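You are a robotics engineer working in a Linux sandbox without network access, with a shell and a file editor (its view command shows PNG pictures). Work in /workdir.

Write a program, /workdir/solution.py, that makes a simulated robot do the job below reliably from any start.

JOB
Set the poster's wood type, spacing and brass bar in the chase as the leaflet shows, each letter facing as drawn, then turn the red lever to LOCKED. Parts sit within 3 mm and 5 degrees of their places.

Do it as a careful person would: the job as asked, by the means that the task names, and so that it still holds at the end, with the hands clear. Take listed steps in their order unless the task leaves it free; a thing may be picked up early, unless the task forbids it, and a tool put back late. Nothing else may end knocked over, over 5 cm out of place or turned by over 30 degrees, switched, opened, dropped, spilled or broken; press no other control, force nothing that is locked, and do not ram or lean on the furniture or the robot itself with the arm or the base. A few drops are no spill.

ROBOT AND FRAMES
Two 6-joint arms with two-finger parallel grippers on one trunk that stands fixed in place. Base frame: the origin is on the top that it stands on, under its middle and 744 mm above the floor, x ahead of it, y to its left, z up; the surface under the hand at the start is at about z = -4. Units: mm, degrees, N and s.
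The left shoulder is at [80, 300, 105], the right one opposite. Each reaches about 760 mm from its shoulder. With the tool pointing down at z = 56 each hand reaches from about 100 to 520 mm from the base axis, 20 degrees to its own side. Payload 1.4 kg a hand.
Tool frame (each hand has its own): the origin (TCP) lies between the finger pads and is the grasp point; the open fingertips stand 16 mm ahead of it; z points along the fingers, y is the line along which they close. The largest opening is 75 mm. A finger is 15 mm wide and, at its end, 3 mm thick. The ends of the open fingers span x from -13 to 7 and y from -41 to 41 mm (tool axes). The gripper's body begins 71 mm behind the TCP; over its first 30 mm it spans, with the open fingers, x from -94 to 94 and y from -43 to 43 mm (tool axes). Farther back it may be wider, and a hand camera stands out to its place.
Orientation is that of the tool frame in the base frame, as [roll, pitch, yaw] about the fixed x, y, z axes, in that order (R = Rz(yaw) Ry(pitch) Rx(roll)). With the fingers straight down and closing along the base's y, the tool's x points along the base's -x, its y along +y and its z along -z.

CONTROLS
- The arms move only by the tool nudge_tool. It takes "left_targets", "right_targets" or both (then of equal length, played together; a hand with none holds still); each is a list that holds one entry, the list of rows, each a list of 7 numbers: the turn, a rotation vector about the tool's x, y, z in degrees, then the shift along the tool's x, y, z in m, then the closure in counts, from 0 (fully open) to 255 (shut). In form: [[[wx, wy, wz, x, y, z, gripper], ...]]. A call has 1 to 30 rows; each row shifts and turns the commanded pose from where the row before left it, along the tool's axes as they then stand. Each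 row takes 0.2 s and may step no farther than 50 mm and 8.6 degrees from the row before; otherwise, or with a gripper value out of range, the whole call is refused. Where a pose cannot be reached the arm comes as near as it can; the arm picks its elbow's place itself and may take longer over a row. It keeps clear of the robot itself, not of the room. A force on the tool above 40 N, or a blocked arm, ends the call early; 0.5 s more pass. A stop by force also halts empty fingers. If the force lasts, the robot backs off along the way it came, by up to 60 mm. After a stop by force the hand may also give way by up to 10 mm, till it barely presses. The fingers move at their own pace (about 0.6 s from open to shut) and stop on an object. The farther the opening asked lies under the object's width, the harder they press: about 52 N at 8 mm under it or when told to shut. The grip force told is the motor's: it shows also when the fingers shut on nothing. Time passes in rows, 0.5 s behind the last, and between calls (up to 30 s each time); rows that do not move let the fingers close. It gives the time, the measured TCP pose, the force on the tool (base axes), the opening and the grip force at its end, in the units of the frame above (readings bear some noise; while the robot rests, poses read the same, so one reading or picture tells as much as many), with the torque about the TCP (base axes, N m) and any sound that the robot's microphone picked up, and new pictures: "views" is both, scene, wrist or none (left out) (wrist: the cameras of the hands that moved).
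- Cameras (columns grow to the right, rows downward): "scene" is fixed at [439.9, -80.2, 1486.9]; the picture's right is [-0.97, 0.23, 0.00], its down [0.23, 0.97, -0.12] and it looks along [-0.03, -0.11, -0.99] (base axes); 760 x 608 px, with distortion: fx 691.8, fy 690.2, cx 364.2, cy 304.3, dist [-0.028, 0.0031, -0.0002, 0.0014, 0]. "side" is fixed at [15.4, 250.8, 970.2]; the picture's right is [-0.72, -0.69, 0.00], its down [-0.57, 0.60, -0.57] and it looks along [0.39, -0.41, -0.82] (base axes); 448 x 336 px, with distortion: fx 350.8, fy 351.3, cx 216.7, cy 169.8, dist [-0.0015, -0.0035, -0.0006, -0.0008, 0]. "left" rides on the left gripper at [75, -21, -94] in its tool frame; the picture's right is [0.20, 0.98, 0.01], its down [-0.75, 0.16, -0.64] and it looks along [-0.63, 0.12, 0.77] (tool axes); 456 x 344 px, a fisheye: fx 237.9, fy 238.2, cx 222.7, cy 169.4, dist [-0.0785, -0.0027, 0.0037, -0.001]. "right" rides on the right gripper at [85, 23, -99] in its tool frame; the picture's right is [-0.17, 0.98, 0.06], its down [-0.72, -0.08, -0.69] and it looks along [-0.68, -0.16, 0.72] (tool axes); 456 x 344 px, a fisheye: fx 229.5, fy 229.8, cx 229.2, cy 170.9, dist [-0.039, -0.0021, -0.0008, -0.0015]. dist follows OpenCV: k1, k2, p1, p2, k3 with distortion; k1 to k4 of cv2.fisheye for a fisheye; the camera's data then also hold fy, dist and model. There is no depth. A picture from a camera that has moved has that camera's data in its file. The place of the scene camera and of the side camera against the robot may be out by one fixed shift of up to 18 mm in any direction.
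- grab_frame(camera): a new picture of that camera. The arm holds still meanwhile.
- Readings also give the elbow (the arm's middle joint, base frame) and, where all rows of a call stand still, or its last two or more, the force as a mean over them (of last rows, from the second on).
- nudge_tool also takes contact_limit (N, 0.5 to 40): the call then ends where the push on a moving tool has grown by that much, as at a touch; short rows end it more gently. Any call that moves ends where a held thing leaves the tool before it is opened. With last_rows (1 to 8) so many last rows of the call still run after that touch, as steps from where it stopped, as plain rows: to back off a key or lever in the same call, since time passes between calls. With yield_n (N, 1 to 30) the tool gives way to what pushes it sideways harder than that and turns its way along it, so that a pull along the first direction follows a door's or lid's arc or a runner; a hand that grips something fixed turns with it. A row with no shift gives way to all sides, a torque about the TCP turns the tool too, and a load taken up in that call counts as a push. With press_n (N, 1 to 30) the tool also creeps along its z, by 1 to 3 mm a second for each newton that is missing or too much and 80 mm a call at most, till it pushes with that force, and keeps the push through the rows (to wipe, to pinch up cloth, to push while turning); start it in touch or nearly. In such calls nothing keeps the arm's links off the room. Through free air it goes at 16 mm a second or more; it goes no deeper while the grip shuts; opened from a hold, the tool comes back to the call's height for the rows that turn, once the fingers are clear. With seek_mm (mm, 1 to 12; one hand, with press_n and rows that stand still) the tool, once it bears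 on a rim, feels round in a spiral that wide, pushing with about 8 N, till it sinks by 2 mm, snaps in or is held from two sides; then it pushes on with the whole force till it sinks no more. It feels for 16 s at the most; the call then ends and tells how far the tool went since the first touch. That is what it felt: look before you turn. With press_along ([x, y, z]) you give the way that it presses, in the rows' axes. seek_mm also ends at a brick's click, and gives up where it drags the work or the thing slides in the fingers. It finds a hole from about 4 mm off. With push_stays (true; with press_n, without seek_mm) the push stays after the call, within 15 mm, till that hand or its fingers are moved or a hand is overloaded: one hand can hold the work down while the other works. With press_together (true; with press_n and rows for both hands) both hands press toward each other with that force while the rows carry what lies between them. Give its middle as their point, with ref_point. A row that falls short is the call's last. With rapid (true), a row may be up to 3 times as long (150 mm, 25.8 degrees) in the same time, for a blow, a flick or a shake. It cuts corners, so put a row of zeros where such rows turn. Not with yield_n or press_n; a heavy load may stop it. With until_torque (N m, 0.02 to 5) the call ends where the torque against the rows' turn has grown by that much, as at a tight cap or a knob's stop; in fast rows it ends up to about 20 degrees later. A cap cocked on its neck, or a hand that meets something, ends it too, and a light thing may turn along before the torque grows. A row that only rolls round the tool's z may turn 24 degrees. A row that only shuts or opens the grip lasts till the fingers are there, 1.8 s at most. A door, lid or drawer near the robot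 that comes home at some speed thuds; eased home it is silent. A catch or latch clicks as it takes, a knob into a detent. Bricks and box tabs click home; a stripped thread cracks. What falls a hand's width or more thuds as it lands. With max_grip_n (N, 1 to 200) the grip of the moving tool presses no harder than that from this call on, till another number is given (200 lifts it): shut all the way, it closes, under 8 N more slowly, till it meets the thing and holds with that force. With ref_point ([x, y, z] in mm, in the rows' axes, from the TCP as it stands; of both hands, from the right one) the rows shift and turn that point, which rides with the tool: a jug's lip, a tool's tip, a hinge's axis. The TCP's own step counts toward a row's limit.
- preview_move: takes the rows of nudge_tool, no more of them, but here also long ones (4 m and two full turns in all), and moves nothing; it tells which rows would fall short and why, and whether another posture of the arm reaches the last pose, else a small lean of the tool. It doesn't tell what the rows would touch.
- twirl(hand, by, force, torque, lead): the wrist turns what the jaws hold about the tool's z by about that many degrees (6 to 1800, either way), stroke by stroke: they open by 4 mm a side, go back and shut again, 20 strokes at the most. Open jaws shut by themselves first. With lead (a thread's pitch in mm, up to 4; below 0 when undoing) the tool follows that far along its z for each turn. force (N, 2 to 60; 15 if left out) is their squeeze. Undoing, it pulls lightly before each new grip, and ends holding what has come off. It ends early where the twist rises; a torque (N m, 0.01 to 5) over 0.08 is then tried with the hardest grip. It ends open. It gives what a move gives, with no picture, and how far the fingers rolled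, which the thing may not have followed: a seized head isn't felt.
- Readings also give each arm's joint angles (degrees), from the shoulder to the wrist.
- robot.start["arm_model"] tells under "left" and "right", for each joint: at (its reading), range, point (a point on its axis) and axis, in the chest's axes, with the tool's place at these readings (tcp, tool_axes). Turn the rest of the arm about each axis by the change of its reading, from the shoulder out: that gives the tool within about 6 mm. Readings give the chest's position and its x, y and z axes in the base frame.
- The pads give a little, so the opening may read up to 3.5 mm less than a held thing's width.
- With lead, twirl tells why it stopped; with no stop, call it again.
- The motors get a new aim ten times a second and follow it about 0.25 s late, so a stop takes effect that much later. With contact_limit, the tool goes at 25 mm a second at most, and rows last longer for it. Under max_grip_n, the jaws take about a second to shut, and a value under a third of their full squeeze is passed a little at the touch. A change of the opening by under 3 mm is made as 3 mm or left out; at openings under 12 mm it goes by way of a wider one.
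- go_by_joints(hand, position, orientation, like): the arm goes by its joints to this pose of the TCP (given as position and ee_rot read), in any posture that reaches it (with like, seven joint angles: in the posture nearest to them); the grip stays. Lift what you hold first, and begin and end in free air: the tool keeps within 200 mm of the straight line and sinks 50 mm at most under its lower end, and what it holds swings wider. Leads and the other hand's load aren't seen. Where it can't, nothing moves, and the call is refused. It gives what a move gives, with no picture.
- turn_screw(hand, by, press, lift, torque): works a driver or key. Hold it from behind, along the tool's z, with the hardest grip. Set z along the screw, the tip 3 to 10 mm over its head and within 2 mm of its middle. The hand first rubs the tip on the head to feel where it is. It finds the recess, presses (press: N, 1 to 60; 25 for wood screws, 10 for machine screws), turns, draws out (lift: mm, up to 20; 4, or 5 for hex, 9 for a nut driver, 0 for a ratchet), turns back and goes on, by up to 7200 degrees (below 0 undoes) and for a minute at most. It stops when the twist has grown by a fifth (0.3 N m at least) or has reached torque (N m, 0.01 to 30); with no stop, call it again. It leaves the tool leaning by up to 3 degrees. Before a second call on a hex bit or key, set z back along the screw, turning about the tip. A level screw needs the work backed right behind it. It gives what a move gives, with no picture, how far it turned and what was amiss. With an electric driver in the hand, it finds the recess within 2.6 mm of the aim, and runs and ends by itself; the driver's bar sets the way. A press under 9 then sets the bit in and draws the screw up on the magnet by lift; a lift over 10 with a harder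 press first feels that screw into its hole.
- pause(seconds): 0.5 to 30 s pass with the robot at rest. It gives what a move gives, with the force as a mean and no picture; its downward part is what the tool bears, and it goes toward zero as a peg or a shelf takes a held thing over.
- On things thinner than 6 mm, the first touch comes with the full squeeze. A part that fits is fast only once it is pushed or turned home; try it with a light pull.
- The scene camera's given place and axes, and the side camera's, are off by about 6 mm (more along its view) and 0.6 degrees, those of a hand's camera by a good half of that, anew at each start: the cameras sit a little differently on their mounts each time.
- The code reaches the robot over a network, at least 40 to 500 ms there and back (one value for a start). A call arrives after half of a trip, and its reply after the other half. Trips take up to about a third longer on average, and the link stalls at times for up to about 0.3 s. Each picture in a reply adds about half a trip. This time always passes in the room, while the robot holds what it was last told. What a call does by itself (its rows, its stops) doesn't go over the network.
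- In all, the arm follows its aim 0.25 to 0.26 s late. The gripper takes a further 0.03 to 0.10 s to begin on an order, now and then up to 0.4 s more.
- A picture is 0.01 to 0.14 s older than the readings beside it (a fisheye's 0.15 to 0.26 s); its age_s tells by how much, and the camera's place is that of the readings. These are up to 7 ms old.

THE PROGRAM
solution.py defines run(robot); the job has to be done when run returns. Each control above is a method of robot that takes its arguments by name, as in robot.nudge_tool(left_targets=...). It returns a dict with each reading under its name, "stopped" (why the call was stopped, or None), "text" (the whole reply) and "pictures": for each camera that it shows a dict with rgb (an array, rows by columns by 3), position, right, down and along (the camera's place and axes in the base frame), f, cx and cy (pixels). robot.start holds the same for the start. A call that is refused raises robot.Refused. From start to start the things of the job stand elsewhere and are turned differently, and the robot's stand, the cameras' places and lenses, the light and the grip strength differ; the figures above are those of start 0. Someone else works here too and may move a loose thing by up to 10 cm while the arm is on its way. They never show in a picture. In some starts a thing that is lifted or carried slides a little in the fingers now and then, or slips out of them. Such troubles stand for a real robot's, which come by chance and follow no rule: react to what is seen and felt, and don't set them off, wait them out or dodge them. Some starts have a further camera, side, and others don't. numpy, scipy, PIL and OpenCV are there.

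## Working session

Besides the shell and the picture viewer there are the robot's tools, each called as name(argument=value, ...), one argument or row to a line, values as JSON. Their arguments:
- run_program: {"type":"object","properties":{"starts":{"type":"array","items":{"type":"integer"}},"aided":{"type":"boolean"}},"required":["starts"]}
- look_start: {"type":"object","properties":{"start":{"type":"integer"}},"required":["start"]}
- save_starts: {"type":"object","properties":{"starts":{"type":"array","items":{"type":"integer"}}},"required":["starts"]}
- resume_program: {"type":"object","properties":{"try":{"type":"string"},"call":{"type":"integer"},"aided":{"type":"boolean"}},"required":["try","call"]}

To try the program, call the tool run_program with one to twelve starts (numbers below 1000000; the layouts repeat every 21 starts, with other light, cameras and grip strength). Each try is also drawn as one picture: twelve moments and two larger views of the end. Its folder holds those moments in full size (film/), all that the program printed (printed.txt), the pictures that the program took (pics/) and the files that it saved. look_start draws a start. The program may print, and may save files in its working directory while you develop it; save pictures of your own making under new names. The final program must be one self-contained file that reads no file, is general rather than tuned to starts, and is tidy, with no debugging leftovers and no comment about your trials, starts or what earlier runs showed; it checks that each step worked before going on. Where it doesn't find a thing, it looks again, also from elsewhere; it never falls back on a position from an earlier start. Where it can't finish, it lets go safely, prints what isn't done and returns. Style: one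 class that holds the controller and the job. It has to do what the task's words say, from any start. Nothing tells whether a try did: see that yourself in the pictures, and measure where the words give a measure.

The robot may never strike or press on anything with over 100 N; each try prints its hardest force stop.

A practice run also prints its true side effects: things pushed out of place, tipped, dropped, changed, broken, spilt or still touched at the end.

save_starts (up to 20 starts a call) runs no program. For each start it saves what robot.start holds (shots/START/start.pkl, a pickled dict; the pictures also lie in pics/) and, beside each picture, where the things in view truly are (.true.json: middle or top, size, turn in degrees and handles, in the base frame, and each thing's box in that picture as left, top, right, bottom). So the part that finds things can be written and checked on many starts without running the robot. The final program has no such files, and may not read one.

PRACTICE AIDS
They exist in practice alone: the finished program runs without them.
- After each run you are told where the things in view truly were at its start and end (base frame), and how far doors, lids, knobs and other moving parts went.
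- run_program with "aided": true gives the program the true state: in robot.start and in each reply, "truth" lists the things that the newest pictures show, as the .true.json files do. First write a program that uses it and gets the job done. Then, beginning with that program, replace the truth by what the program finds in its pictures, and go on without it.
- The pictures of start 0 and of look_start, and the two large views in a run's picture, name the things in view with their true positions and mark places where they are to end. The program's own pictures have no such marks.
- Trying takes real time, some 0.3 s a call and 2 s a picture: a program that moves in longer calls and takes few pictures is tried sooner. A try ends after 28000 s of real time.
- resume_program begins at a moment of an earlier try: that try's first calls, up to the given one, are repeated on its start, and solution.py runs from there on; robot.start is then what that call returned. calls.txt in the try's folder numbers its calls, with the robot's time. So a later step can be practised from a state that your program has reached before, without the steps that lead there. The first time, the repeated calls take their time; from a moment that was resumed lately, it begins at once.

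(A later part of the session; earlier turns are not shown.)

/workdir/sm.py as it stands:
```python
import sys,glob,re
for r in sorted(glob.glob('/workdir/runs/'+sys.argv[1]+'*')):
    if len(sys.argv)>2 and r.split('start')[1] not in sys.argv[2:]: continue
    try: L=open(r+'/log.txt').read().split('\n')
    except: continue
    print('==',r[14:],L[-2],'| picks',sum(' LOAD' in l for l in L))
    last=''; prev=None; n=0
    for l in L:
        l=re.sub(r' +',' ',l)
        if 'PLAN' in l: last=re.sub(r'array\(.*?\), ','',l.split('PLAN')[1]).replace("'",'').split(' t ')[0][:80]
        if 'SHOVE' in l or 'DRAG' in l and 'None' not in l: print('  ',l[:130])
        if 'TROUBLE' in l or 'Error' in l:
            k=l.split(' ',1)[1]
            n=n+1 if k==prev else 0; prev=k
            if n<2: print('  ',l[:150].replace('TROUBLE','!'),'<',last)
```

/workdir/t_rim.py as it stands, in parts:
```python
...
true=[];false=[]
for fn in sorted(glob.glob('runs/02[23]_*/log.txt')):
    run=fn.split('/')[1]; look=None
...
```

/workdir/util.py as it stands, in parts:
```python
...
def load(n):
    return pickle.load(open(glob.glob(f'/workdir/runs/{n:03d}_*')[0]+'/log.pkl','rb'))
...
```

View /workdir/v/a.png

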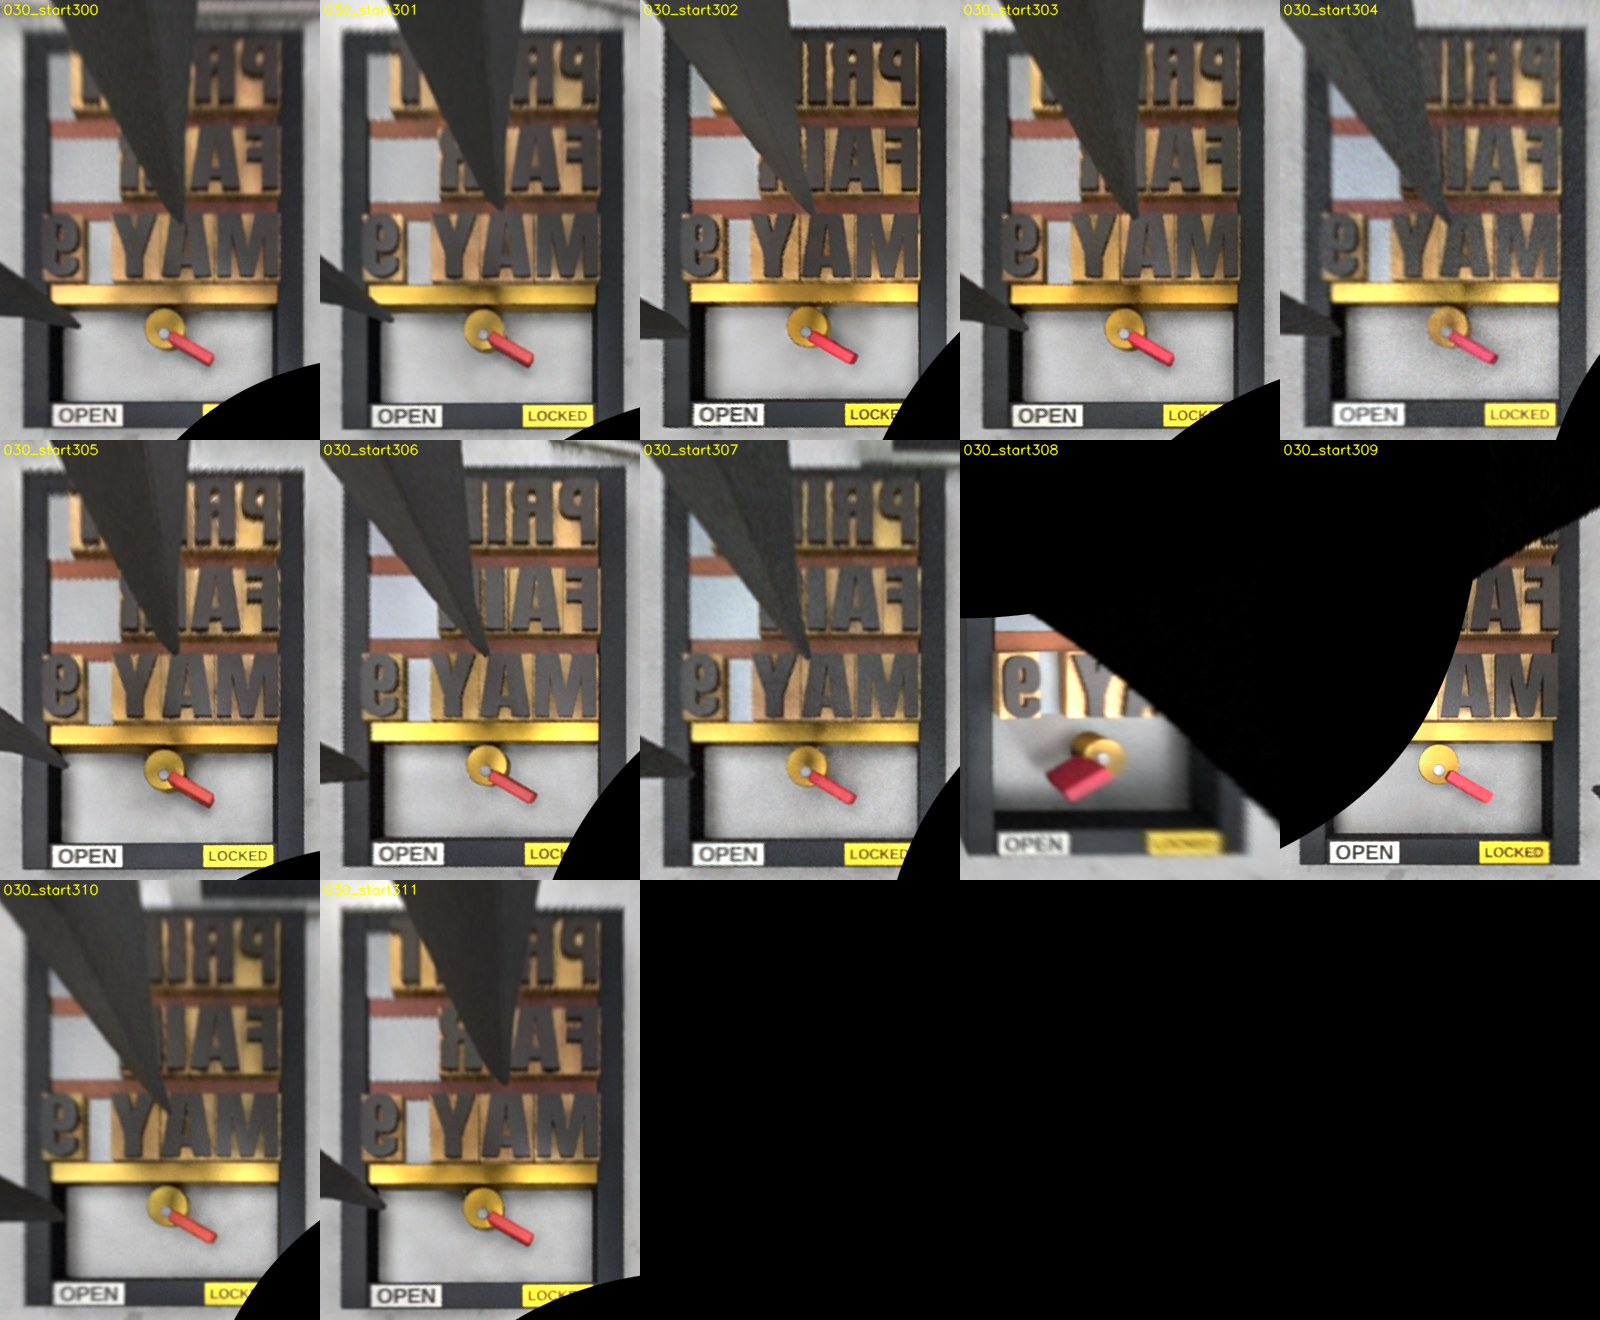

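```bash
cd /workdir && grep -H "held thing" runs/0*/log.txt | grep " mv " | sed -E 's/ dq \[[^]]*\] bias \[[^]]*\]//; s/ +/ /g; s/runs\///; s/\/log.txt//' | cut -c1-140; awk '{print $2}' runs/030_start309/calls.txt | head -3; head -3 runs/030_start309/calls.txt | cut -c1-200; grep -c preview runs/030_start309/calls.txt; cat dev.py | head -120
```

```text
013_start4:330 mv r 15 (-199.4 52.5 69.4 y0.5 t26.9) [-173.09 -125.97 7.28] w 0.0 [0.0, 0.1, -1.4] stopped in row 1 (right hand): the held t
019_start26:496 mv r 6 (1.0 -172.2 68.5 y0.3 t0.3) [ 0.81 -0.19 0.42] e102 w 0.0 [1.1, 1.3, -0.1] stopped in row 6 (right hand): the held th
019_start26:646 mv l 7 (-77.0 226.7 64.2 y-10.4 t0.7) [0.44 1.71 0.52] e125 w 0.0 [-0.7, 1.0, -0.9] stopped in row 7 (left hand): the held t
019_start4:535 mv r 31 (-166.1 -301.5 73.0 y19.2 t2.0) [-116.81 -338.14 12.58] e113 w 28.7 [-0.4, -0.2, -0.7] stopped in row 4 (right hand):
020_start24:699 mv r 6 (-84.2 -471.6 74.5 y-74.7 t11.6) [ 2.48 -1.61 9.24] e40 w 0.0 [-2.1, 2.3, -1.5] stopped in row 6 (right hand): the he
020_start27:469 mv l 6 (-127.3 395.8 63.4 y72.9 t20.0) [-0.09 0.02 -0.82] e136 w 0.0 [-0.3, -1.1, -0.9] stopped in row 6 (left hand): the he
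022_start15:1002 mv l 38 (62.2 187.5 73.8 y57.8 t2.1) [136.88 141.42 10.8 ] e98 w 0.0 [0.3, -0.4, -0.5] stopped in row 6 (left hand): the he
023_start111:475 mv r 6 (-20.3 -226.9 68.9 y-27.8 t0.1) [ 0.01 0.43 -0.38] e107 w 0.0 [0.4, -0.6, -2.7] stopped in row 6 (right hand): the h
024_start119:1023 mv r 6 (-118.6 -179.1 61.9 y69.2 t27.7) [ 0.93 0.85 -0.54] e127 w 0.0 [0.4, 0.3, -2.9] stopped in row 6 (right hand): the 
024_start119:1229 mv r 40 (3.8 -297.0 82.2 y-36.6 t3.3) [ 77.97 -244.59 13.85] e112 w 0.0 [-0.1, 0.7, -0.5] stopped in row 14 (right hand): 
024_start121:204 mv l 22 (12.1 8.0 69.0 y-89.3 t0.6) [ 0.03 0.73 -1.86] e110 w 0.0 [1.3, 1.1, 1.0] stopped in row 22 (left hand): the held t
029_start215:68 mv r 22 (78.9 -146.2 77.3 y-45.5 t24.8) [-14.53 40.1 18.02] e111 w 0.0 [0.1, -0.6, 0.5] stopped in row 6 (right hand): the h
030_start303:384 mv r 6 (-25.3 -264.2 55.9 y-86.0 t0.2) [ 0.18 -0.07 -6.19] e92 w 0.0 [1.4, -1.1, -0.1] stopped in row 6 (right hand): the h
030_start303:676 mv r 30 (59.9 -194.9 77.0 y42.1 t0.8) [ 125.89 -192.94 17.39] e80 w 0.0 [0.0, 0.0, -0.5] stopped in row 7 (right hand): the
030_start308:1080 mv l 6 (38.8 254.4 61.9 y-79.0 t10.7) [ 3.8 -0.14 -2.93] e95 w 0.0 [0.0, 0.1, -2.3] stopped in row 5 (left hand): the held
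030_start308:1097 mv l 10 (24.0 172.8 84.5 y-83.8 t9.7) [105.83 165.47 18.4 ] e84 w 0.0 [-1.0, -0.3, -0.2] stopped in row 4 (left hand): the
4.9
10.1
10.4
1 4.9 s nudge_tool
2 10.1 s nudge_tool
3 10.4 s grab_frame
728


# ===================== development hooks (not part of the final program)
import pickle, time, traceback
DEBUG = None; T0 = time.time()
np.set_printoptions(suppress=True, linewidth=200, precision=2)
LOG = open('log.txt', 'w'); VIEWS = []; CALLS = []
def say(*a): print(len(CALLS), *a, file=LOG, flush=True)
def P(T): return '(%.1f %.1f %.1f y%.1f t%.1f)' % (*T[:3, 3], yaw_of(T) / DEG, np.arccos(min(abs(T[2, 2]), 1)) / DEG)
class Tap:
    def __init__(s, r): s.r = r; s.start = r.start; s.Refused = r.Refused; s.t = 0
    def __getattr__(s, n):
        def f(**k):
            if time.time() - T0 > 4000: raise SystemError('dev time limit')
            t = time.time(); out = getattr(s.r, n)(**k); s.t += time.time() - t
            CALLS.append((n, k, out)); return out
        return f
def snapshot(s):
    return pickle.dumps({k: v for k, v in vars(s).items() if k not in ('robot', 'reading') and not callable(v)})
_fe = fit_edges
def fit_edges(view, camera, edges, sigma, reaches):
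    f = _fe(view, camera, edges, sigma, reaches); d = between(camera, f.pose)
    say('   edges', edges.__name__, f.hits, '%.2f' % f.share, d[:3], d[3:] / DEG); return f
class Dev(Typesetter):
    def send(s, arm, poses, views='none'):
        g = arm.goal
        try: super().send(arm, poses, views)
        finally: say('      mv', arm.hand[0], len(poses), 'T' if s.touching else '', P(s.tool(arm)), s.tool(arm)[:3, 3] - s.posture(arm, g)[0][:3, 3], 'dq', (arm.q - g) / DEG, 'bias [] e%.0f' % (arm.q[2] / DEG), 'w', arm.width, s.reading[arm.hand + '_ft_force'], s.reading['stopped'] or '', *[l for l in s.reading['text'].split('\n') if not l.startswith(('left_', 'right_', 'chest', 't:', 'left joints', 'right joints', 'truth'))]); s.touching = True
    touching = True
    def follow(s, arm, path, touching=False):
        s.touching = touching; super().follow(arm, path, touching)
    def look(s, arm):
        v = super().look(arm); VIEWS.append((len(CALLS), arm.hand, snapshot(s))); say('  look', len(VIEWS) - 1, arm.hand); return v
    def overhead(s, pose):
        v = super().overhead(pose); VIEWS.append((len(CALLS), 'scene', snapshot(s))); say('  look', len(VIEWS) - 1, 'scene'); return v
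    def calibrate(s, arm, d):
        super().calibrate(arm, d); say('  cal', arm.hand, len(arm.sightings), arm.errors[:3], arm.errors[3:] / DEG, '%.4f' % s.scale)
    def take_in(s, view, *a, **k):
        old = list(s.loose); r = super().take_in(view, *a, **k)
        say('  take_in', len(s.loose), 'gone', *[p.kind + P(p.pose) for p in old if not any(p is o for o in s.loose)], 'new', *[p.kind + P(p.pose) for p in s.loose if not any(p is o for o in old)]); return r
    def refit(s, view, part):
        f = super().refit(view, part); say('   refit', part.kind, F(f, part.pose)); return f
    def inspect(s, arm, view, part):
        super().inspect(arm, view, part); say(' INSPECT', part.kind, P(part.pose), 'fix', s.tool(arm)[:3, 3] - (inv(arm.fix) @ s.tool(arm))[:3, 3])
    def plan(s, part, slot=None):
        t = time.time(); r = super().plan(part, slot)
        say('PLAN', part.kind, P(part.pose), r and (r[0].hand, r[1].side, r[1].skew, r[1].tilt, '%.1f' % r[1].cost, r[1].seat[:3, 3], r[2] is not None and P(r[2])), '%.1fs' % (time.time() - t), 't', s.reading['t']); return r
    def plan_shove(s, part):
        t = time.time(); r = super().plan_shove(part)
        say('SHOVE', part.kind, P(part.pose), r and (r[0].hand, s.from_foot(r[0], part.pose[:3, 3]), P(part.pose @ r[1]), r[2]), '%.1fs' % (time.time() - t)); return r
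    def plan_drag(s, part):
        t = time.time(); r = super().plan_drag(part)
        say('DRAG', part.kind, P(part.pose), r and (r[0].hand, r[1].side, r[1].skew, r[1].tilt, r[2]), '%.1fs' % (time.time() - t)); return r
    def sight_lever(s):
        super().sight_lever(); say('SEEN', s.lever / DEG)
    def make_room(s, part):
        say('ROOM', part.kind); return super().make_room(part)
    def sight_load(s, arm, view):
        seat = arm.load.seat
        try: return super().sight_load(arm, view)
        finally: say(' LOAD' if seat is arm.load.seat else ' SLID', arm.load.kind, between(seat, arm.load.seat) / (1, 1, 1, DEG, DEG, DEG), 'w %.1f' % (arm.width - arm.load.width))
    def let_go(s, arm, rest, *a):
        d = between(rest, s.tool(arm) @ arm.load.seat); say(' DOWN', arm.load.kind, d[:3], d[3:] / DEG); super().let_go(arm, rest, *a)
    def push(s, slot, *a):
        s.felt = None; super().push(slot, *a); say(' PUSHED', slot.kind, '%.1f' % (s.felt[0] - slot.pose[0, 3] + s.box(slot.part)[1][1] + 2), 'z %.1f' % s.felt[2])
    def line(s, arm, tool, **k):
        super().line(arm, tool, **k)
        if k.get('force') is not None: s.felt = apply(s.tool(arm), PAD); s.felt[2] -= apply(tool, PAD)[2]
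def F(f, T):
    if f is None: return 'none'
    d = between(T, f.pose); return '%s %s mis %.2f hue %.2f shown %.2f %s' % (d[:3], d[3:] / DEG, f.misfit, f.hue_misfit, f.shown, 'ok' if plausible(f) else 'BAD')
_fp, LAST = fit_part, [None]
def fit_part(*a, **k):
    LAST[0] = _fp(*a, **k); return LAST[0]
def run(robot):
    t = time.time(); tap = Tap(robot); d = Dev(tap)
    try: job(d)
    except Exception: say(traceback.format_exc()); print(traceback.format_exc()[-600:])
    say('time %.0f in calls %.0f sim %s' % (time.time() - t, tap.t, d.reading['t']))
    for n, k, out in CALLS:
        for p in out.get('pictures', {}).values(): p['rgb'] = cv2.imencode('.png', p['rgb'])[1]
    pickle.dump((robot.start, CALLS, VIEWS), open('log.pkl', 'wb'))
def job(d): d.run()
```

```bash
cd /workdir && python3 - <<'E'
import re,glob,collections,numpy as np
D=collections.defaultdict(list); per=collections.defaultdict(lambda: collections.defaultdict(list))
for f in sorted(glob.glob('runs/0[23]*_start*/log.txt')):
    side=None
    for l in open(f):
        m=re.match(r"\d+ PLAN (\S+) .*\('\w+', (\d)",l)
        if m: side=int(m.group(2))%2
        m=re.match(r'\d+  (LOAD|SLID) (\S+) .* w (\S+)',l)
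        if m:
            k=m.group(2); k=k if k in('bar','reglet','narrow','wide','I') else 'letter'
            D[k,side].append(float(m.group(3))); per[f][k,side].append(float(m.group(3)))
for k,v in sorted(D.items()): print(k,len(v),np.percentile(v,[0,2,10,50,90,98,100]).round(2))
E
python3 - <<'E'
import json,glob,collections
S=collections.defaultdict(list)
for f in glob.glob('/workdir/shots/*/pics/*scene*.true.json'):
    t=json.load(open(f)); t=t if isinstance(t,list) else t.get('things',t)
    for o in t:
        n=o.get('name'); 
        if any(w in n for w in ('reglet','narrow','wide','spac')): S[n].append(o.get('size'))
import numpy as np
for n,v in S.items():
    v=np.array(v); print(n,len(v),(v/v.max(1,keepdims=True)).min(0).round(3),(v/v.max(1,keepdims=True)).max(0).round(3))
E
grep -n "def upright" -A8 src/p1_geometry.py; grep -n "def finger_points" -A32 src/p1_geometry.py; python3 -c "
import pickle;s=pickle.load(open('/workdir/shots/200/start.pkl','rb'));print([ (j['range']) for j in s['arm_model']['left']['joints']] if 'joints' in s['arm_model']['left'] else s['arm_model']['left'])"
```

```text
narrow spacing block 82 [0.4   1.    0.341] [0.425 1.    0.366]
reglet strip 164 [1.    0.081 0.096] [1.    0.087 0.103]
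wide spacing block 82 [1.    0.878 0.306] [1.    0.909 0.326]
{'at': [0.52, 24.78, 0.0, 75.38, 80.34, 89.6, 0.64], 'range': [[-148.0, 173.0], [-88.0, 118.0], [0.0, 0.0], [2.0, 175.0], [-88.0, 88.0], [2.0, 178.0], [-118.0, 118.0]], 'point': [[60.0, 300.0, -40.9], [80.0, 299.8, 0.0], [80.0, 299.8, 0.0], [190.6, 298.8, 239.7], [442.4, 296.5, 255.6], [481.2, 296.2, 181.2], [441.4, 296.3, 146.3]], 'axis': [[0.0, 0.0, -1.0], [0.009, 1.0, 0.0], [0.0, 0.0, 0.0], [0.009, 1.0, 0.0], [0.009, 1.0, 0.0], [0.9999, -0.009, -0.0088], [0.0088, 0.0069, 0.9999]], 'slides': [False, False, False, False, False, False, False], 'tcp': [396.3, 295.3, 15.7], 'tool_axes': [[-1.0, -0.0021, 0.0088], [-0.0022, 1.0, -0.0069], [-0.0088, -0.0069, -0.9999]]}Traceback (most recent call last):
  File "<stdin>", line 12, in <module>
TypeError: '<' not supported between instances of 'NoneType' and 'int'
```

```bash
cd /workdir && cat src/p1_geometry.py; ls runs/030_start308/film | head -30
```

```text
# ---------------------------------------------------------------- geometry


def rot(vector):
    return cv2.Rodrigues(np.asarray(vector, float).reshape(3, 1))[0]


def rotvec(R):
    return Rotation.from_matrix(R).as_rotvec()


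def frame(R=None, p=(0, 0, 0)):
    T = np.eye(4)
    if R is not None:
        T[:3, :3] = R
    T[:3, 3] = p
    return T


def shift(x=0, y=0, z=0):
    return frame(None, (x, y, z))


def turn(x=0, y=0, z=0):
    return frame(rot((x, y, z)))


def twist(x):
    return frame(rot(x[3:6]), x[:3])


def inv(T):
    return frame(T[:3, :3].T, -T[:3, :3].T @ T[:3, 3])


def rescaled(T, factor):
    return frame(T[:3, :3], T[:3, 3] * factor)


def apply(T, points):
    return np.asarray(points, float) @ T[:3, :3].T + T[:3, 3]


def between(A, B):
    """The shift and the turn that lead from A to B, in A's axes."""
    D = inv(A) @ B
    return np.r_[D[:3, 3], rotvec(D[:3, :3])]


def wrap(angle, period=2 * np.pi):
    return (angle + period / 2) % period - period / 2


def yaw_of(T):
    return np.arctan2(-T[0, 1], T[1, 1])


def axes_frame(axes, position):
    U, _, V = np.linalg.svd(np.array(axes, float).T)
    return frame(U @ V, position)


def at_height(xy, z):
    xy = np.asarray(xy, float)
    return np.concatenate([xy, np.full(xy.shape[:-1] + (1,), z)], -1)


def dense(ring, n):
    """A closed ring of points with each side cut into n."""
    t = np.arange(n)[:, None] / n
    return (ring[:, None] * (1 - t) + np.roll(ring, -1, 0)[:, None] * t).reshape(-1, 3)


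def box_distance(points, box):
    """Distance of points from a box (pose of its middle, half sizes); negative inside."""
    pose, half = box
    d = np.abs((points - pose[:3, 3]) @ pose[:3, :3]) - half
    return norm(np.maximum(d, 0), axis=-1) + np.minimum(d.max(-1), 0)


# -------------------------------------------------------------- kinematics


def make_chain(start, hand):
    model = start['arm_model'][hand]
    chest = axes_frame(start['chest axes'], start['chest position'])
    axis = np.array(model['axis'], float)[JOINTS] @ chest[:3, :3].T
    return Record(at=np.radians(model['at'])[JOINTS], range=np.radians(model['range'])[JOINTS],
                  point=apply(chest, np.array(model['point'], float)[JOINTS]),
                  axis=axis / norm(axis, axis=1)[:, None],
                  tool=chest @ axes_frame(model['tool_axes'], model['tcp']))


def links(chain, q):
    """The tool's pose, and a point and the axis of each joint."""
    R, p = np.eye(3), np.zeros(3)
    points, axes = np.zeros((6, 3)), np.zeros((6, 3))
    for j in range(6):
        points[j], axes[j] = R @ chain.point[j] + p, R @ chain.axis[j]
        R = R @ rot(chain.axis[j] * (q[j] - chain.at[j]))
        p = points[j] - R @ chain.point[j]
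    return frame(R, p) @ chain.tool, points, axes


def forward(chain, q):
    return links(chain, q)[0]


def in_range(chain, q, margin=0.005):
    return np.clip(q, chain.range[:, 0] + margin, chain.range[:, 1] - margin)


def inverse(chain, goal, seed=None):
    """Joint angles for a tool pose, near the seed or else with the elbow up; None if there are none."""
    if seed is None:
        wrist = apply(goal, WRIST) - chain.point[0]
        bearing, sense = np.arctan2(wrist[1], wrist[0]), np.sign(chain.axis[0][2])
        seed = [sense * bearing, 0.35, 1.5, 1.2, np.pi / 2, sense * wrap(bearing - yaw_of(goal))]
    q, weight = np.array(seed, float), np.array([1, 1, 1, 200, 200, 200.0])
    for _ in range(20):
        T, points, axes = links(chain, q)
        error = weight * np.r_[goal[:3, 3] - T[:3, 3], rotvec(goal[:3, :3] @ T[:3, :3].T)]
        if np.abs(error).max() < 1e-2:
            q[5] = wrap(q[5])
            return q
        J = np.vstack([np.cross(axes, T[:3, 3] - points).T, axes.T]) * weight[:, None]
        step = np.linalg.solve(J.T @ J + np.eye(6), J.T @ error)
        q += step * min(1, 0.5 / np.abs(step).max())
    return None


# ----------------------------------------------------------------- cameras


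def project(lens, P):
    """Pixels of points given in the camera's frame."""
    k = lens['dist']
    if lens['model'] == 'fisheye':
        r = np.hypot(P[..., 0], P[..., 1]) + 1e-12
        t = np.minimum(np.arctan2(r, P[..., 2]), 1.5)
        gain = t * np.polyval([*k[3::-1], 1], t * t) / r
        x, y = P[..., 0] * gain, P[..., 1] * gain
    else:
        z = np.maximum(P[..., 2], np.hypot(P[..., 0], P[..., 1]) / 1.5 + 1e-6)
        x, y = distort(k, P[..., 0] / z, P[..., 1] / z)
    return np.stack([lens['f'] * x + lens['cx'], lens['fy'] * y + lens['cy']], -1)


def distort(k, a, b):
    r2 = a * a + b * b
    gain = 1 + r2 * (k[0] + r2 * (k[1] + r2 * k[4]))
    return (a * gain + 2 * k[2] * a * b + k[3] * (r2 + 2 * a * a),
            b * gain + k[2] * (r2 + 2 * b * b) + 2 * k[3] * a * b)


def rays(lens, uv):
    """Directions of pixels, in the camera's frame."""
    uv, k = np.asarray(uv, float), lens['dist']
    x, y = (uv[..., 0] - lens['cx']) / lens['f'], (uv[..., 1] - lens['cy']) / lens['fy']
    if lens['model'] == 'fisheye':
        t = d = np.hypot(x, y) + 1e-12
        for _ in range(10):
            t = np.minimum(d / np.polyval([*k[3::-1], 1], t * t), 1.5)
        return np.stack([x * np.sin(t) / d, y * np.sin(t) / d, np.cos(t)], -1)
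    a, b = x, y
    for _ in range(8):
        u, v = distort(k, a, b)
        a, b = a + x - u, b + y - v
    d = np.stack([a, b, np.ones_like(a)], -1)
    return d / norm(d, axis=-1, keepdims=True)


def pixels(view, points):
    return project(view.lens, apply(inv(view.pose), points))


def on_plane(view, uv, z):
    """Where pixels meet the level plane at z; far away for those that look up."""
    d = rays(view.lens, uv) @ view.pose[:3, :3].T
    return view.pose[:3, 3] + d * ((z - view.pose[2, 3]) / np.minimum(d[..., 2], -1e-3))[..., None]


def sample(image, uv, border=0):
    uv = np.asarray(uv, np.float32)
    return cv2.remap(image, uv[..., 0], uv[..., 1], cv2.INTER_LINEAR, borderValue=(border,) * 4)


def blur(image, sigma):
    return cv2.GaussianBlur(np.asarray(image, np.float32), (0, 0), sigma)


def disc(radius):
    return cv2.getStructuringElement(cv2.MORPH_ELLIPSE, (2 * int(radius) + 1,) * 2)


def grow(mask, radius):
    return cv2.dilate(mask.astype(np.uint8), disc(radius)) > 0


00_0s.png
01_44s.png
02_118s.png
03_200s.png
04_307s.png
05_489s.png
06_749s.png
07_922s.png
08_1136s.png
09_1398s.png
10_1840s.png
11_2060s.png
```

```bash
cd /workdir && python3 - <<'E'
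import re,glob,collections,numpy as np
D=collections.defaultdict(list); per=collections.defaultdict(lambda: collections.defaultdict(list))
for f in sorted(glob.glob('runs/0[23]*_start*/log.txt')):
    side=-1
    for l in open(f):
        m=re.match(r"\d+ PLAN (\S+) .*\('\w+', (\d)",l)
        if m: side=int(m.group(2))%2
        m=re.match(r'\d+  (LOAD|SLID) (\S+) .* w (\S+)',l)
        if m:
            k=m.group(2); k=k if k in('bar','reglet','narrow','wide','I') else 'letter'
            D[k,side].append(float(m.group(3))); per[f][k,side].append(float(m.group(3)))
for k,v in sorted(D.items()): print(k,len(v),np.percentile(v,[0,2,10,50,90,98,100]).round(2))
for f in per:
    for k in per[f]:
        if k[0] in('bar','reglet','narrow') and max(per[f][k])>0: print(f,k,per[f][k])
E
grep -n "def upright" -A8 src/p*.py; grep -n "def finger_points" -B1 -A22 src/p*.py | cut -d- -f3-
```

```text
('I', -1) 4 [-1.2  -1.2  -1.2  -1.1  -0.72 -0.62 -0.6 ]
('I', 0) 142 [-2.3  -1.12 -1.   -0.8  -0.6  -0.58 -0.5 ]
('I', 1) 16 [-1.2  -1.2  -1.2  -0.9  -0.75 -0.7  -0.7 ]
('bar', 0) 71 [-0.6  -0.56 -0.4  -0.3  -0.2   0.98  2.  ]
('letter', -1) 8 [-1.2  -1.2  -1.2  -0.75 -0.57 -0.51 -0.5 ]
('letter', 0) 720 [-1.2 -1.1 -0.9 -0.8 -0.6 -0.5 -0.2]
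('letter', 1) 89 [-1.2 -1.1 -1.  -0.8 -0.6 -0.6 -0.6]
('narrow', 0) 123 [-1.1 -1.  -1.  -0.8 -0.6 -0.5 -0.4]
('narrow', 1) 4 [-1.  -1.  -1.  -0.9 -0.8 -0.8 -0.8]
('reglet', 0) 127 [-1.3 -1.2 -1.1 -1.  -0.8  1.3  1.3]
('wide', 0) 57 [-1.  -0.9 -0.8 -0.6 -0.4 -0.3  0. ]
runs/024_start119/log.txt ('reglet', 0) [-0.9, 1.3, 1.3, 1.3, 1.3, 1.3, 1.3, 1.3]
runs/030_start308/log.txt ('bar', 0) [2.0, 1.7]
src/p2_edges.py:113:def upright(tilt):
src/p2_edges.py-114-    """The tool's pose with its fingertips on the origin, pointing down and by tilt degrees ahead."""
src/p2_edges.py-115-    T = turn(y=np.pi - tilt * DEG)
src/p2_edges.py-116-    return shift(-apply(T, PAD)[0], 0, -apply(T, finger_points(0))[..., 2].min()) @ T
src/p2_edges.py-117-
src/p2_edges.py-118-
src/p2_edges.py-119-def clearance(points, boxes):
src/p2_edges.py-120-    middle = points.reshape(-1, 3).mean(0)
src/p2_edges.py-121-    return min([50] + [box_distance(points, box).min() for box in boxes if box_distance(middle, box) < 150])
@functools.lru_cache(maxsize=64)
src/p2_edges.py:103:def finger_points(opening):
    """Points on the surface of each finger."""
    z = np.array([15.5, 12, 8, 4, 0, -4, -8, -13, -20, -30, -43, -57, -71])
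    back, thick = (np.interp(-z, -FINGER[:, 0], FINGER[:, k]) for k in (1, 2))
    one = np.array([(x, opening / 2 + y, z[i]) for i in range(len(z))
                    for x in np.linspace(back[i], FINGER_FRONT, 4) for y in (0, thick[i])])
    return np.array([one, one * (1, -1, 1)])


@functools.lru_cache(maxsize=None)
def upright(tilt):
    """The tool's pose with its fingertips on the origin, pointing down and by tilt degrees ahead."""
    T = turn(y=np.pi - tilt * DEG)
    return shift(-apply(T, PAD)[0], 0, -apply(T, finger_points(0))[..., 2].min()) @ T


def clearance(points, boxes):
    middle = points.reshape(-1, 3).mean(0)
    return min([50] + [box_distance(points, box).min() for box in boxes if box_distance(middle, box) < 150])


def finger_clearance(tool, opening, boxes):
    return clearance(apply(tool, np.vstack([*finger_points(opening), PALM])), boxes)
```

View /workdir/runs/030_start308/film/10_1840s.png

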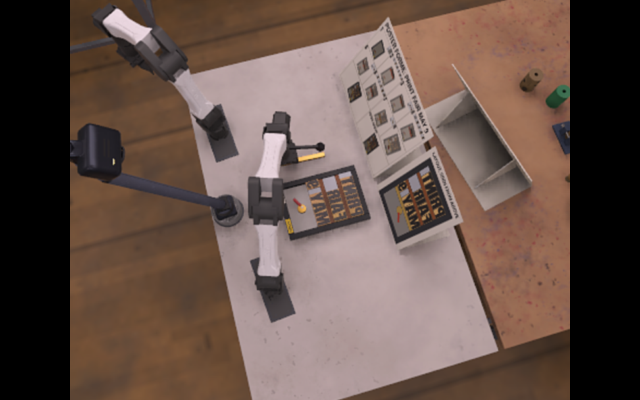

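```bash
cd /workdir && cat src/p4_parts.py; python3 sm.py 024 119 | cut -c1-170
```

```text
# ------------------------------------------------------- parts in pictures


def make_view(picture, pose, scale, doubt):
    """A picture with its camera's pose; doubt is how far heights in it may be out. No part lies within solids."""
    rgb = picture['rgb'].astype(np.float32)
    grid = np.stack(np.meshgrid(np.arange(rgb.shape[1]), np.arange(rgb.shape[0])), -1)
    rim = (norm(grid - (picture['cx'], picture['cy']), axis=-1) > 0.96 * picture['f']) & (picture['model'] == 'fisheye')
    return Record(lens=picture, pose=pose, scale=scale, doubt=doubt, rgb=rgb, gray=rgb.mean(2), hidden=rim,
                  rays=rays(picture, grid), close=picture['model'] == 'fisheye', solids=[])


def lighter(colours, least):
    """The typical colour among the lighter ones, from that percentile up."""
    low, high = np.percentile(colours.sum(1), (least, 75 + least / 4))
    return np.median(colours[(colours.sum(1) >= low) & (colours.sum(1) <= high)], 0)


def level(view, table):
    """Makes the view's colours relative to the bare table, which is the lighter half of the given pixels. A channel
    that is burnt out tells nothing of the hue, and is taken to be as light as the lightest."""
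    burnt = view.rgb > 246
    sound = table & ~grow(burnt.any(2), 1)
    rgb = view.rgb / lighter(view.rgb[sound], 90 - 35 * sound.sum() / table.sum())
    rgb = np.where(burnt, rgb.max(2, keepdims=True), rgb)
    rgb /= lighter(rgb[table], 55)
    small = cv2.resize(rgb, None, fx=0.25, fy=0.25, interpolation=cv2.INTER_AREA)
    free = cv2.resize(view.hidden.astype(np.float32), small.shape[1::-1], interpolation=cv2.INTER_AREA) == 0
    white = np.ones_like(small)
    for tolerance, dimmest, width in ((0.15, 0.55, 12), (0.09, 0.7, 6), (0.06, 0.8, 4)):
        light, warmth, tint = np.moveaxis(small / white @ TONES, -1, 0)
        bare = free & (np.hypot(warmth, tint) < tolerance) & (light > dimmest) & (light < 2 - dimmest)
        white = (blur(small * bare[..., None], width) + 0.01 * white) / (blur(bare, width)[..., None] + 0.01)
    view.gray, view.image = rgb.mean(2), rgb / cv2.resize(white, rgb.shape[1::-1])
    view.tones = blur(view.image, 0.7) @ TONES


@functools.lru_cache(maxsize=None)
def faces(kind, sides):
    """A part's faces from back to front: labels 1 to 3 by their axis, 4 and 5 for the flank and face of the glyph."""
    if kind in FALLEN:
        points, spans = faces(FALLEN[kind], (-sides[2], sides[1], sides[0]))
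        return points[:, ::-1] * (1, 1, -1), spans
    low, high = -HALF[kind], HALF[kind] - [0, 0, RELIEF * (kind in GLYPH)]
    body = []
    for axis in np.flatnonzero(sides):
        corners = np.roll(at_height(CORNERS, sides[axis]), axis + 1, axis=1)
        body.append((int(axis) + 1, [dense(np.where(corners > 0, high, low), 12 if kind in STRIPS else 3)]))
    glyph = [(label, [dense(at_height(ring, high[2] + RELIEF * rise), 2) for ring in GLYPH[kind]])
             for label, rise in ((4, 0), (4, 0.5), (5, 1)) if kind in GLYPH]
    ordered = body + glyph if sides[2] > 0 else glyph + body
    ends = iter(np.cumsum([len(ring) for _, rings in ordered for ring in rings]))
    spans = [(label, [np.s_[end - len(ring):end] for ring, end in zip(rings, ends)]) for label, rings in ordered]
    return np.vstack([ring for _, rings in ordered for ring in rings]), spans


def render(kind, eye, to_pixels, shape, fine):
    """The share of each pixel that each of a part's five kinds of face covers."""
    points, spans = faces(kind, tuple(np.sign(eye) * (np.abs(eye) > HALF[kind])))
    uv = np.round(((np.clip(to_pixels(points), -3000, 3000) + 0.5) * fine - 0.5) * 16).astype(np.int32)
    labels = np.zeros((shape[0] * fine, shape[1] * fine), np.uint8)
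    for label, rings in spans:
        cv2.fillPoly(labels, [uv[ring] for ring in rings], label, shift=4)
    labels = cv2.erode(labels, None) if fine > 2 else labels
    return np.stack([cv2.resize(cv2.compare(labels, k, cv2.CMP_EQ), shape[::-1], interpolation=cv2.INTER_AREA)
                     for k in range(1, 6)], -1).astype(np.float32) / 255


def usual_colours(kind, pose, gleam=1):
    light = 0.55 + (gleam - 0.55) * np.abs(pose[2, [2, 1, 0, 0, 0] if kind in FALLEN else [0, 1, 2, 2, 2]])
    return np.minimum(np.array([COLOUR[kind]] * 3 + [INK] * 2) * light[:, None], GLARE).astype(np.float32)


def draw(view, kind, pose, softness):
    """The part as it would look there, in the colours that suit the picture best."""
    T = rescaled(inv(view.pose) @ pose, 1 / view.scale)
    uv = project(view.lens, dense(box_corners((T, HALF[kind])), 4))
    pad = 7 + 4 * softness
    low, high = np.clip([uv.min(0) - pad, uv.max(0) + pad], 0, view.gray.shape[::-1]).astype(int)
    if (high - low).min() < 8:
        return None
    crop = np.s_[low[1]:high[1], low[0]:high[0]]
    seen, free = view.image[crop], ~view.hidden[crop]
    cover = blur(render(kind, inv(T)[:3, 3], lambda P: project(view.lens, apply(T, P)) - low, free.shape, 4), 0.8)
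    body = cover.sum(2)
    use = free & (blur(body, 0.7 + softness) > 0.02)
    if (body * free).sum() < 15:
        return None
    outside = ((blur(body, 0.7) < 0.03) & free) + np.float32(1e-6)
    ground = blur(seen * outside[..., None], 2.5) / blur(outside, 2.5)[..., None]
    A, y = cover[use], (seen - (1 - body)[..., None] * ground)[use]
    weight, usual = np.ones((len(A), 1), np.float32), usual_colours(kind, pose)
    for _ in range(2):
        colours = np.linalg.solve(A.T @ (A * weight) + 0.5 * np.eye(5), A.T @ (y * weight) + 0.5 * usual)
        weight = 1 / (1 + ((A @ colours - y) ** 2).sum(1, keepdims=True) / 0.15 ** 2)
    drawn = cover @ colours.astype(np.float32) + (1 - body)[..., None] * ground
    return Record(T=T, low=low, seen=seen, drawn=drawn, use=use, free=free, cover=cover, body=body, ground=ground,
                  colours=colours, usual=usual)


def fit_part(view, kind, guess, sigma, steps=(2, 1.5, 1, 0.7, 0.7, 0.7)):
    """Refines a part's pose on the picture; sigma is the doubt in the guess, in the part's axes."""
    if kind in SPACERS:
        return fit_metal(view, kind, guess, sigma)
    x, prior, half, pose = np.zeros(6), np.diag(1 / np.square(sigma)), HALF[kind], guess
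    for softness in steps:
        d = draw(view, kind, pose, softness)
        if d is None:
            return None
        error = blur((d.drawn - d.seen) * d.free[..., None], softness)[d.use]
        down, right = np.gradient(blur(d.drawn, softness), axis=(0, 1))
        eye = inv(d.T)[:3, 3]
        ray = rays(view.lens, np.argwhere(d.use)[:, ::-1] + d.low) @ d.T[:3, :3] + 1e-9
        a, b = (-half - eye) / ray, (half - eye) / ray
        depth = np.minimum(np.minimum(a, b).max(1), np.maximum(a, b).min(1))
        flow = pose_jacobian(view.lens, d.T, np.clip(eye + ray * depth[:, None], -half, half))[1]
        J = -(right[d.use][:, :, None] * flow[:, None, 0] + down[d.use][:, :, None] * flow[:, None, 1]).reshape(-1, 6)
        square = (error ** 2).sum(1)
        weight = np.repeat(1 / (np.median(square) + square / 9 + 1e-5), 3) / (4 + 12 * softness ** 2)
        x -= np.linalg.solve(J.T @ (J * weight[:, None]) + prior, J.T @ (weight * error.ravel()) + prior @ x)
        pose = guess @ twist(np.r_[x[:3] * view.scale, x[3:]])
    return rate(view, kind, pose)


def rate(view, kind, pose):
    """How much of the picture the part explains (gain), and what share it leaves unexplained (misfit)."""
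    d = draw(view, kind, pose, 0)
    if d is None:
        return None
    lights = np.arange(0.5, 2.4 if kind == 'bar' else 1.7, 0.02)
    lit = np.minimum(d.usual * lights[:, None, None], GLARE if kind == 'bar' else 2)
    best = norm(lit - d.colours, axis=2).argmin(0)
    colours = (0.3 * d.colours + 0.7 * lit[best, range(5)]).astype(np.float32)
    shade = np.clip(d.ground.mean(2, keepdims=True), 0.75, 1.1)
    drawn = d.cover @ colours + (1 - d.body)[..., None] * shade
    bare, left = ((blur((d.seen - other) * d.free[..., None], 0.8)[d.use] @ TONES) ** 2 for other in (shade, drawn))
    uninked = kind in GLYPH and (d.colours[4] @ TONES)[:2].sum() > 0.85
    return Record(kind=kind, pose=pose, gain=bare.sum() - 3 * left.sum(), misfit=left.sum() / bare.sum(),
                  hue_misfit=left[:, 1].sum() / bare[:, 1].sum() + uninked, shown=(d.body * d.free).sum() / d.body.sum())


def block_edges(kind, eye):
    """Short pieces of the edges of a plain block that the eye sees, each as five points."""
    half, pieces = HALF[kind], []
    for axis, corner in itertools.product(range(3), at_height(CORNERS, 0)):
        middle, count = np.roll(corner, axis + 1) * half, int(np.ceil(half[axis] / 5))
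        if (middle * (eye - middle) > 0).any():
            shares = np.linspace(-0.85, 0.85, 5 * count).reshape(count, 5, 1)
            pieces.append(middle + shares * half * np.eye(3)[axis])
    return np.vstack(pieces)


def fit_metal(view, kind, guess, sigma):
    """Metal mirrors, and steel can have the table's own colour, so it is fitted and rated by its sharp edges."""
    pieces = block_edges(kind, (inv(guess) @ view.pose)[:3, 3] / view.scale) * view.scale
    hidden = view.hidden.astype(np.float32)
    random, x, spread, pose = np.random.default_rng(0), np.zeros(6), np.eye(6) / 3, guess
    for _ in range(3):
        uv = pixels(view, apply(pose, pieces))
        length = norm(uv[:, -1] - uv[:, 0], axis=1)
        across = (uv[:, -1] - uv[:, 0])[:, ::-1] * (1, -1) / length[:, None]
        lines = uv[:, :, None] + across[:, None, None] * np.arange(-60, 61)[:, None] / 4
        profiles, covered = (sum(sample(image, lines[:, k], 1) for k in range(5)) / 5 for image in (view.tones, hidden))
        steps = sum(np.roll(profiles, 4 * k, 1) * weight for k, weight in ((-3, 1 / 3), (-1, -1), (1, 1), (3, -1 / 3)))
        free, strength = maximum_filter1d(covered, 17) == 0, ((steps / FAINT) ** 2).sum(2)
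        strength = np.where(free, strength / ((0.15 if view.close else 0.3) + 3 * np.percentile(strength, 30)), 1)
        scores = np.log1p(strength) * length[:, None] / 5
        scores[:, :12] = scores[:, -12:] = 0
        J = np.einsum('ni,nij->nj', across, pose_jacobian(view.lens, inv(view.pose) @ pose, pieces[:, 2])[1]) * sigma
        origin = x
        for _ in range(3):
            tries = random.multivariate_normal(x, spread, 3000)
            places = np.clip(np.round(4 * (tries - origin) @ J.T) + 60, 0, 120).astype(int)
            best = tries[np.argsort((tries ** 2).sum(1) - scores[range(len(pieces)), places].sum(1))[:60]]
            x, spread = best[:20].mean(0), 1.5 * np.cov(best.T)
        pose = guess @ twist(x * sigma)
    weight = length * free[:, 60]
    missing = weight @ (1 / (1 + strength[:, 59:62].max(1)))
    top, rim = (pixels(view, apply(pose, dense(at_height(CORNERS * share, 1), n) * HALF[kind] * view.scale))[None]
                for share, n in ((0.5, 3), (1, 8)))
    light, warmth, _ = sample(view.tones, top)[0].T
    unlike = ((light < 0.5) | (np.abs(warmth + 0.1) > 0.25)) & (sample(hidden, top, 1)[0] == 0)
    wooden = np.median(sample(view.tones, rim)[..., 1]) > 0.08
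    return Record(kind=kind, pose=pose, gain=weight.sum() - 2.5 * missing, misfit=(missing + 1) / (weight.sum() + 1),
                  hue_misfit=unlike.sum() / 6 + 0.6 * wooden, shown=weight.sum() / length.sum())


def grain(image):
    """How clearly an edge runs through each pixel, as a vector at twice its angle."""
    down, right = np.gradient(blur(image, 0.6) - blur(image, 2.5), axis=(0, 1))
    a, b, c = (blur(product.sum(2), 0.6) for product in (right ** 2, down ** 2, right * down))
    return np.dstack([a - b, 2 * c]) / (a + b + 0.06)[..., None]


def guesses(view, spot, reach, kinds):
    """For each kind and way round, the pose on the table that best matches the picture round the spot."""
    step, found = 1.8 * view.scale, []
    eye = view.pose[:3, 3]
    free = (~view.hidden).astype(np.float32)
    image = blur(view.image - 1, max(0.3, 0.4 * step * view.lens['f'] / norm(eye - spot)))
    for kind in kinds:
        half = HALF[kind] * view.scale
        top = spot[2] + 2 * half[2]
        n = int(norm(half[:2]) / step + 2 * half[2] * min(norm((eye - spot)[:2]) / (eye[2] - spot[2]), 1) / step) + 2
        m = int((reach + half[0] * (kind in STRIPS)) / step)
        grid = spot[:2] + step * np.stack(np.meshgrid(*[np.arange(-n - m, n + m + 1)] * 2), -1)
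        uv = pixels(view, at_height(grid, top))
        seen, weight = sample(image, uv), sample(free, uv)
        if kind in SPACERS:
            layers, weight = [grain(seen @ TONES / FAINT)], cv2.erode(weight, None)
        else:
            layers = [seen @ TONES, ((seen @ TONES) ** 2).sum(2)]
        layers = np.dstack(layers + [np.ones_like(weight)]) * weight[..., None]

        def flatten(points):
            way = apply(pose, points * view.scale) - eye
            return (eye[:2] + way[:, :2] * ((top - eye[2]) / way[:, 2:]) - spot[:2]) / step + n

        best = []
        for yaw in range(0, 180 if kind in EITHER_WAY else 360, 4 if kind in STRIPS else 12 if kind in GLYPH else 9):
            pose = shift(*spot) @ shift(z=half[2]) @ turn(z=yaw * DEG)
            cover = render(kind, apply(inv(pose), eye) / view.scale, flatten, (2 * n + 1,) * 2, 2)
            gains = [cv2.matchTemplate(layers, pattern, cv2.TM_CCORR) for pattern in patterns(kind, pose, cover)]
            _, gain, _, (column, row) = cv2.minMaxLoc(np.max(gains, 0))
            best.append((gain, kind, shift(*(grid[row + n, column + n] - spot[:2])) @ pose))
        peaks = maximum_filter1d([gain for gain, _, _ in best], 5, mode='wrap')
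        found += [guess for guess, peak in zip(best, peaks) if guess[0] == peak]
    return sorted(found, key=lambda g: -g[0])


def patterns(kind, pose, cover):
    """What guesses matches with the picture: a spacer's edges, or the colours of another part with its shadow."""
    if kind in SPACERS:
        edges = grain(3 * cover)
        yield np.dstack([edges, -0.35 * norm(edges, axis=2)])
        return
    cover = blur(cover, 0.7)
    body = cover.sum(2)
    for gleam in GLEAMS if kind == 'bar' else (1,):
        drawn = (cover @ (usual_colours(kind, pose, gleam) - 1) - (0.4 * blur(body, 3) * (1 - body))[..., None]) @ TONES
        yield np.dstack([4 * drawn, -body, -2 * (drawn ** 2).sum(2)])


def has_room(view, kind, pose):
    core = dense(box_corners((pose, HALF[kind] * view.scale - 5))[:4], 12)
    return clearance(at_height(core[:, :2], -1), view.solids) > 0


def identify(view, spot, reach, kinds):
    """The best fitting parts round a spot on the table, best first."""
    rough = list(itertools.islice((g for g in guesses(view, spot, reach, kinds) if has_room(view, *g[1:])), 8))
    rough = [g for g in rough if g[0] > rough[0][0] - 0.3 * abs(rough[0][0]) and (g[0] > 0 or g[1] not in SPACERS)]
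    fits = [fit_part(view, kind, pose, (6, 6, view.doubt, 0.01, 0.01, 0.2)) for _, kind, pose in rough]
    return sorted((fit for fit in fits if fit and has_room(view, fit.kind, fit.pose)), key=lambda fit: -fit.gain)


def box_outline(view, box):
    """Mask of the pixels whose rays meet a box, and how far off they meet it."""
    pose, half = box
    depth = np.full(view.gray.shape, np.inf, np.float32)
    uv = pixels(view, dense(box_corners(box)[[0, 1, 2, 3, 0, 4, 5, 6, 7, 4]], 8))
    low, high = np.clip([uv.min(0) - 2, uv.max(0) + 3], 0, depth.shape[::-1]).astype(int)
    crop = np.s_[low[1]:high[1], low[0]:high[0]]
    T = inv(pose) @ view.pose
    ray = view.rays[crop] @ T[:3, :3].T + 1e-9
    a, b = (-half - T[:3, 3]) / ray, (half - T[:3, 3]) / ray
    near, far = np.minimum(a, b).max(-1), np.maximum(a, b).min(-1)
    depth[crop] = np.where((near < far) & (far > 0), near, np.inf)
    return np.isfinite(depth), depth


def screened(view, others, own=None):
    """The view with other things hidden, except where they lie behind the box own."""
    mine = np.inf if own is None else box_outline(view, own)[1]
    covered = np.zeros_like(view.hidden)
    for box in others:
        covered |= box_outline(view, box)[1] < mine
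    return Record(**{**vars(view), 'hidden': view.hidden | grow(covered, 1)})


def plausible(fit):
    return fit is not None and fit.shown > 0.3 and fit.misfit < 0.3 and fit.hue_misfit < 0.5


def convincing(fit):
    """Plain blocks are easily mimicked, so it takes more to believe in a new one."""
    if fit.kind in FALLEN and fit.misfit > 0.13:
        return False
    return plausible(fit) and (fit.shown > 0.72 or fit.kind in (*GLYPH, *STRIPS))


def find_parts(view, region, floor, groups):
    """The parts of these groups of kinds that lie on the plane z = floor within a region of the picture."""
    light, warmth, _ = np.moveaxis(blur(view.tones, 2), -1, 0)
    zoom = min(view.pose[2, 3] / view.lens['f'] / 1.8, 1)
    edges = norm(grain(cv2.resize(view.tones / FAINT, None, fx=zoom, fy=zoom, interpolation=cv2.INTER_AREA)), axis=2)
    edges = cv2.resize(edges, light.shape[::-1]) * ~grow(view.hidden | (warmth > 0.2) | (light < 0.5), 3 / zoom)
    parts = []
    for kinds in groups:
        strength = blur(edges, 5 / zoom) / 0.35 if kinds == SPACERS else warmth / (0.05 + 0.07 * light)
        strength *= region & ~grow(view.hidden, 3)
        for _ in range(15 if kinds == SPACERS else 40):
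            _, peak, _, seed = cv2.minMaxLoc(strength)
            if peak < 1:
                break
            spot = on_plane(view, seed, floor + 12)
            strength[grow(box_outline(view, (shift(*spot), 12 + 8 * (kinds == SPACERS)))[0], 1)] = 0
            fits = identify(view, at_height(spot[:2], floor), 28, kinds)
            if DEBUG: DEBUG.append((seed, peak, fits, kinds))
            if fits and convincing(fits[0]):
                fits[0].rivals = {fit.kind for fit in fits if fit.gain > 0.8 * fits[0].gain}
                parts.append(fits[0])
                view = screened(view, [(fits[0].pose, HALF[fits[0].kind] * view.scale)])
                strength[grow(view.hidden, 3)] = 0
    return parts


== 024_start119 1407 time 2333 in calls 1658 sim 2194.7 | picks 31
   454 ! the A is not where it was <  A (-101.3 151.0 6.5 y150.1 t0.0) (right, 2, 0, 0, 0.0, False) 0.4s
   1023 ! stopped in row 6 (right hand): the held thing left the tool; the commanded pose is now the measured one <  reglet (-133.5 -218.6 2.1 y69.3 t0.0) (right, 0, 0, -
   1046 ! the reglet does not go down <  reglet (-119.2 -210.2 2.1 y66.0 t0.0) (right, 0, 0, 0, 0.0, False) 3.7s
   1072 ! the reglet does not go down <  reglet (75.4 -174.7 2.1 y150.1 t0.0) (right, 2, 0, 0, 0.0, False) 0.2s
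   1229 ! stopped in row 14 (right hand): the held thing left the tool; the commanded pose is now the measured one <  A (-67.7 -415.9 6.5 y79.5 t0.0) (right, 2, 0, 0, 0.0
```

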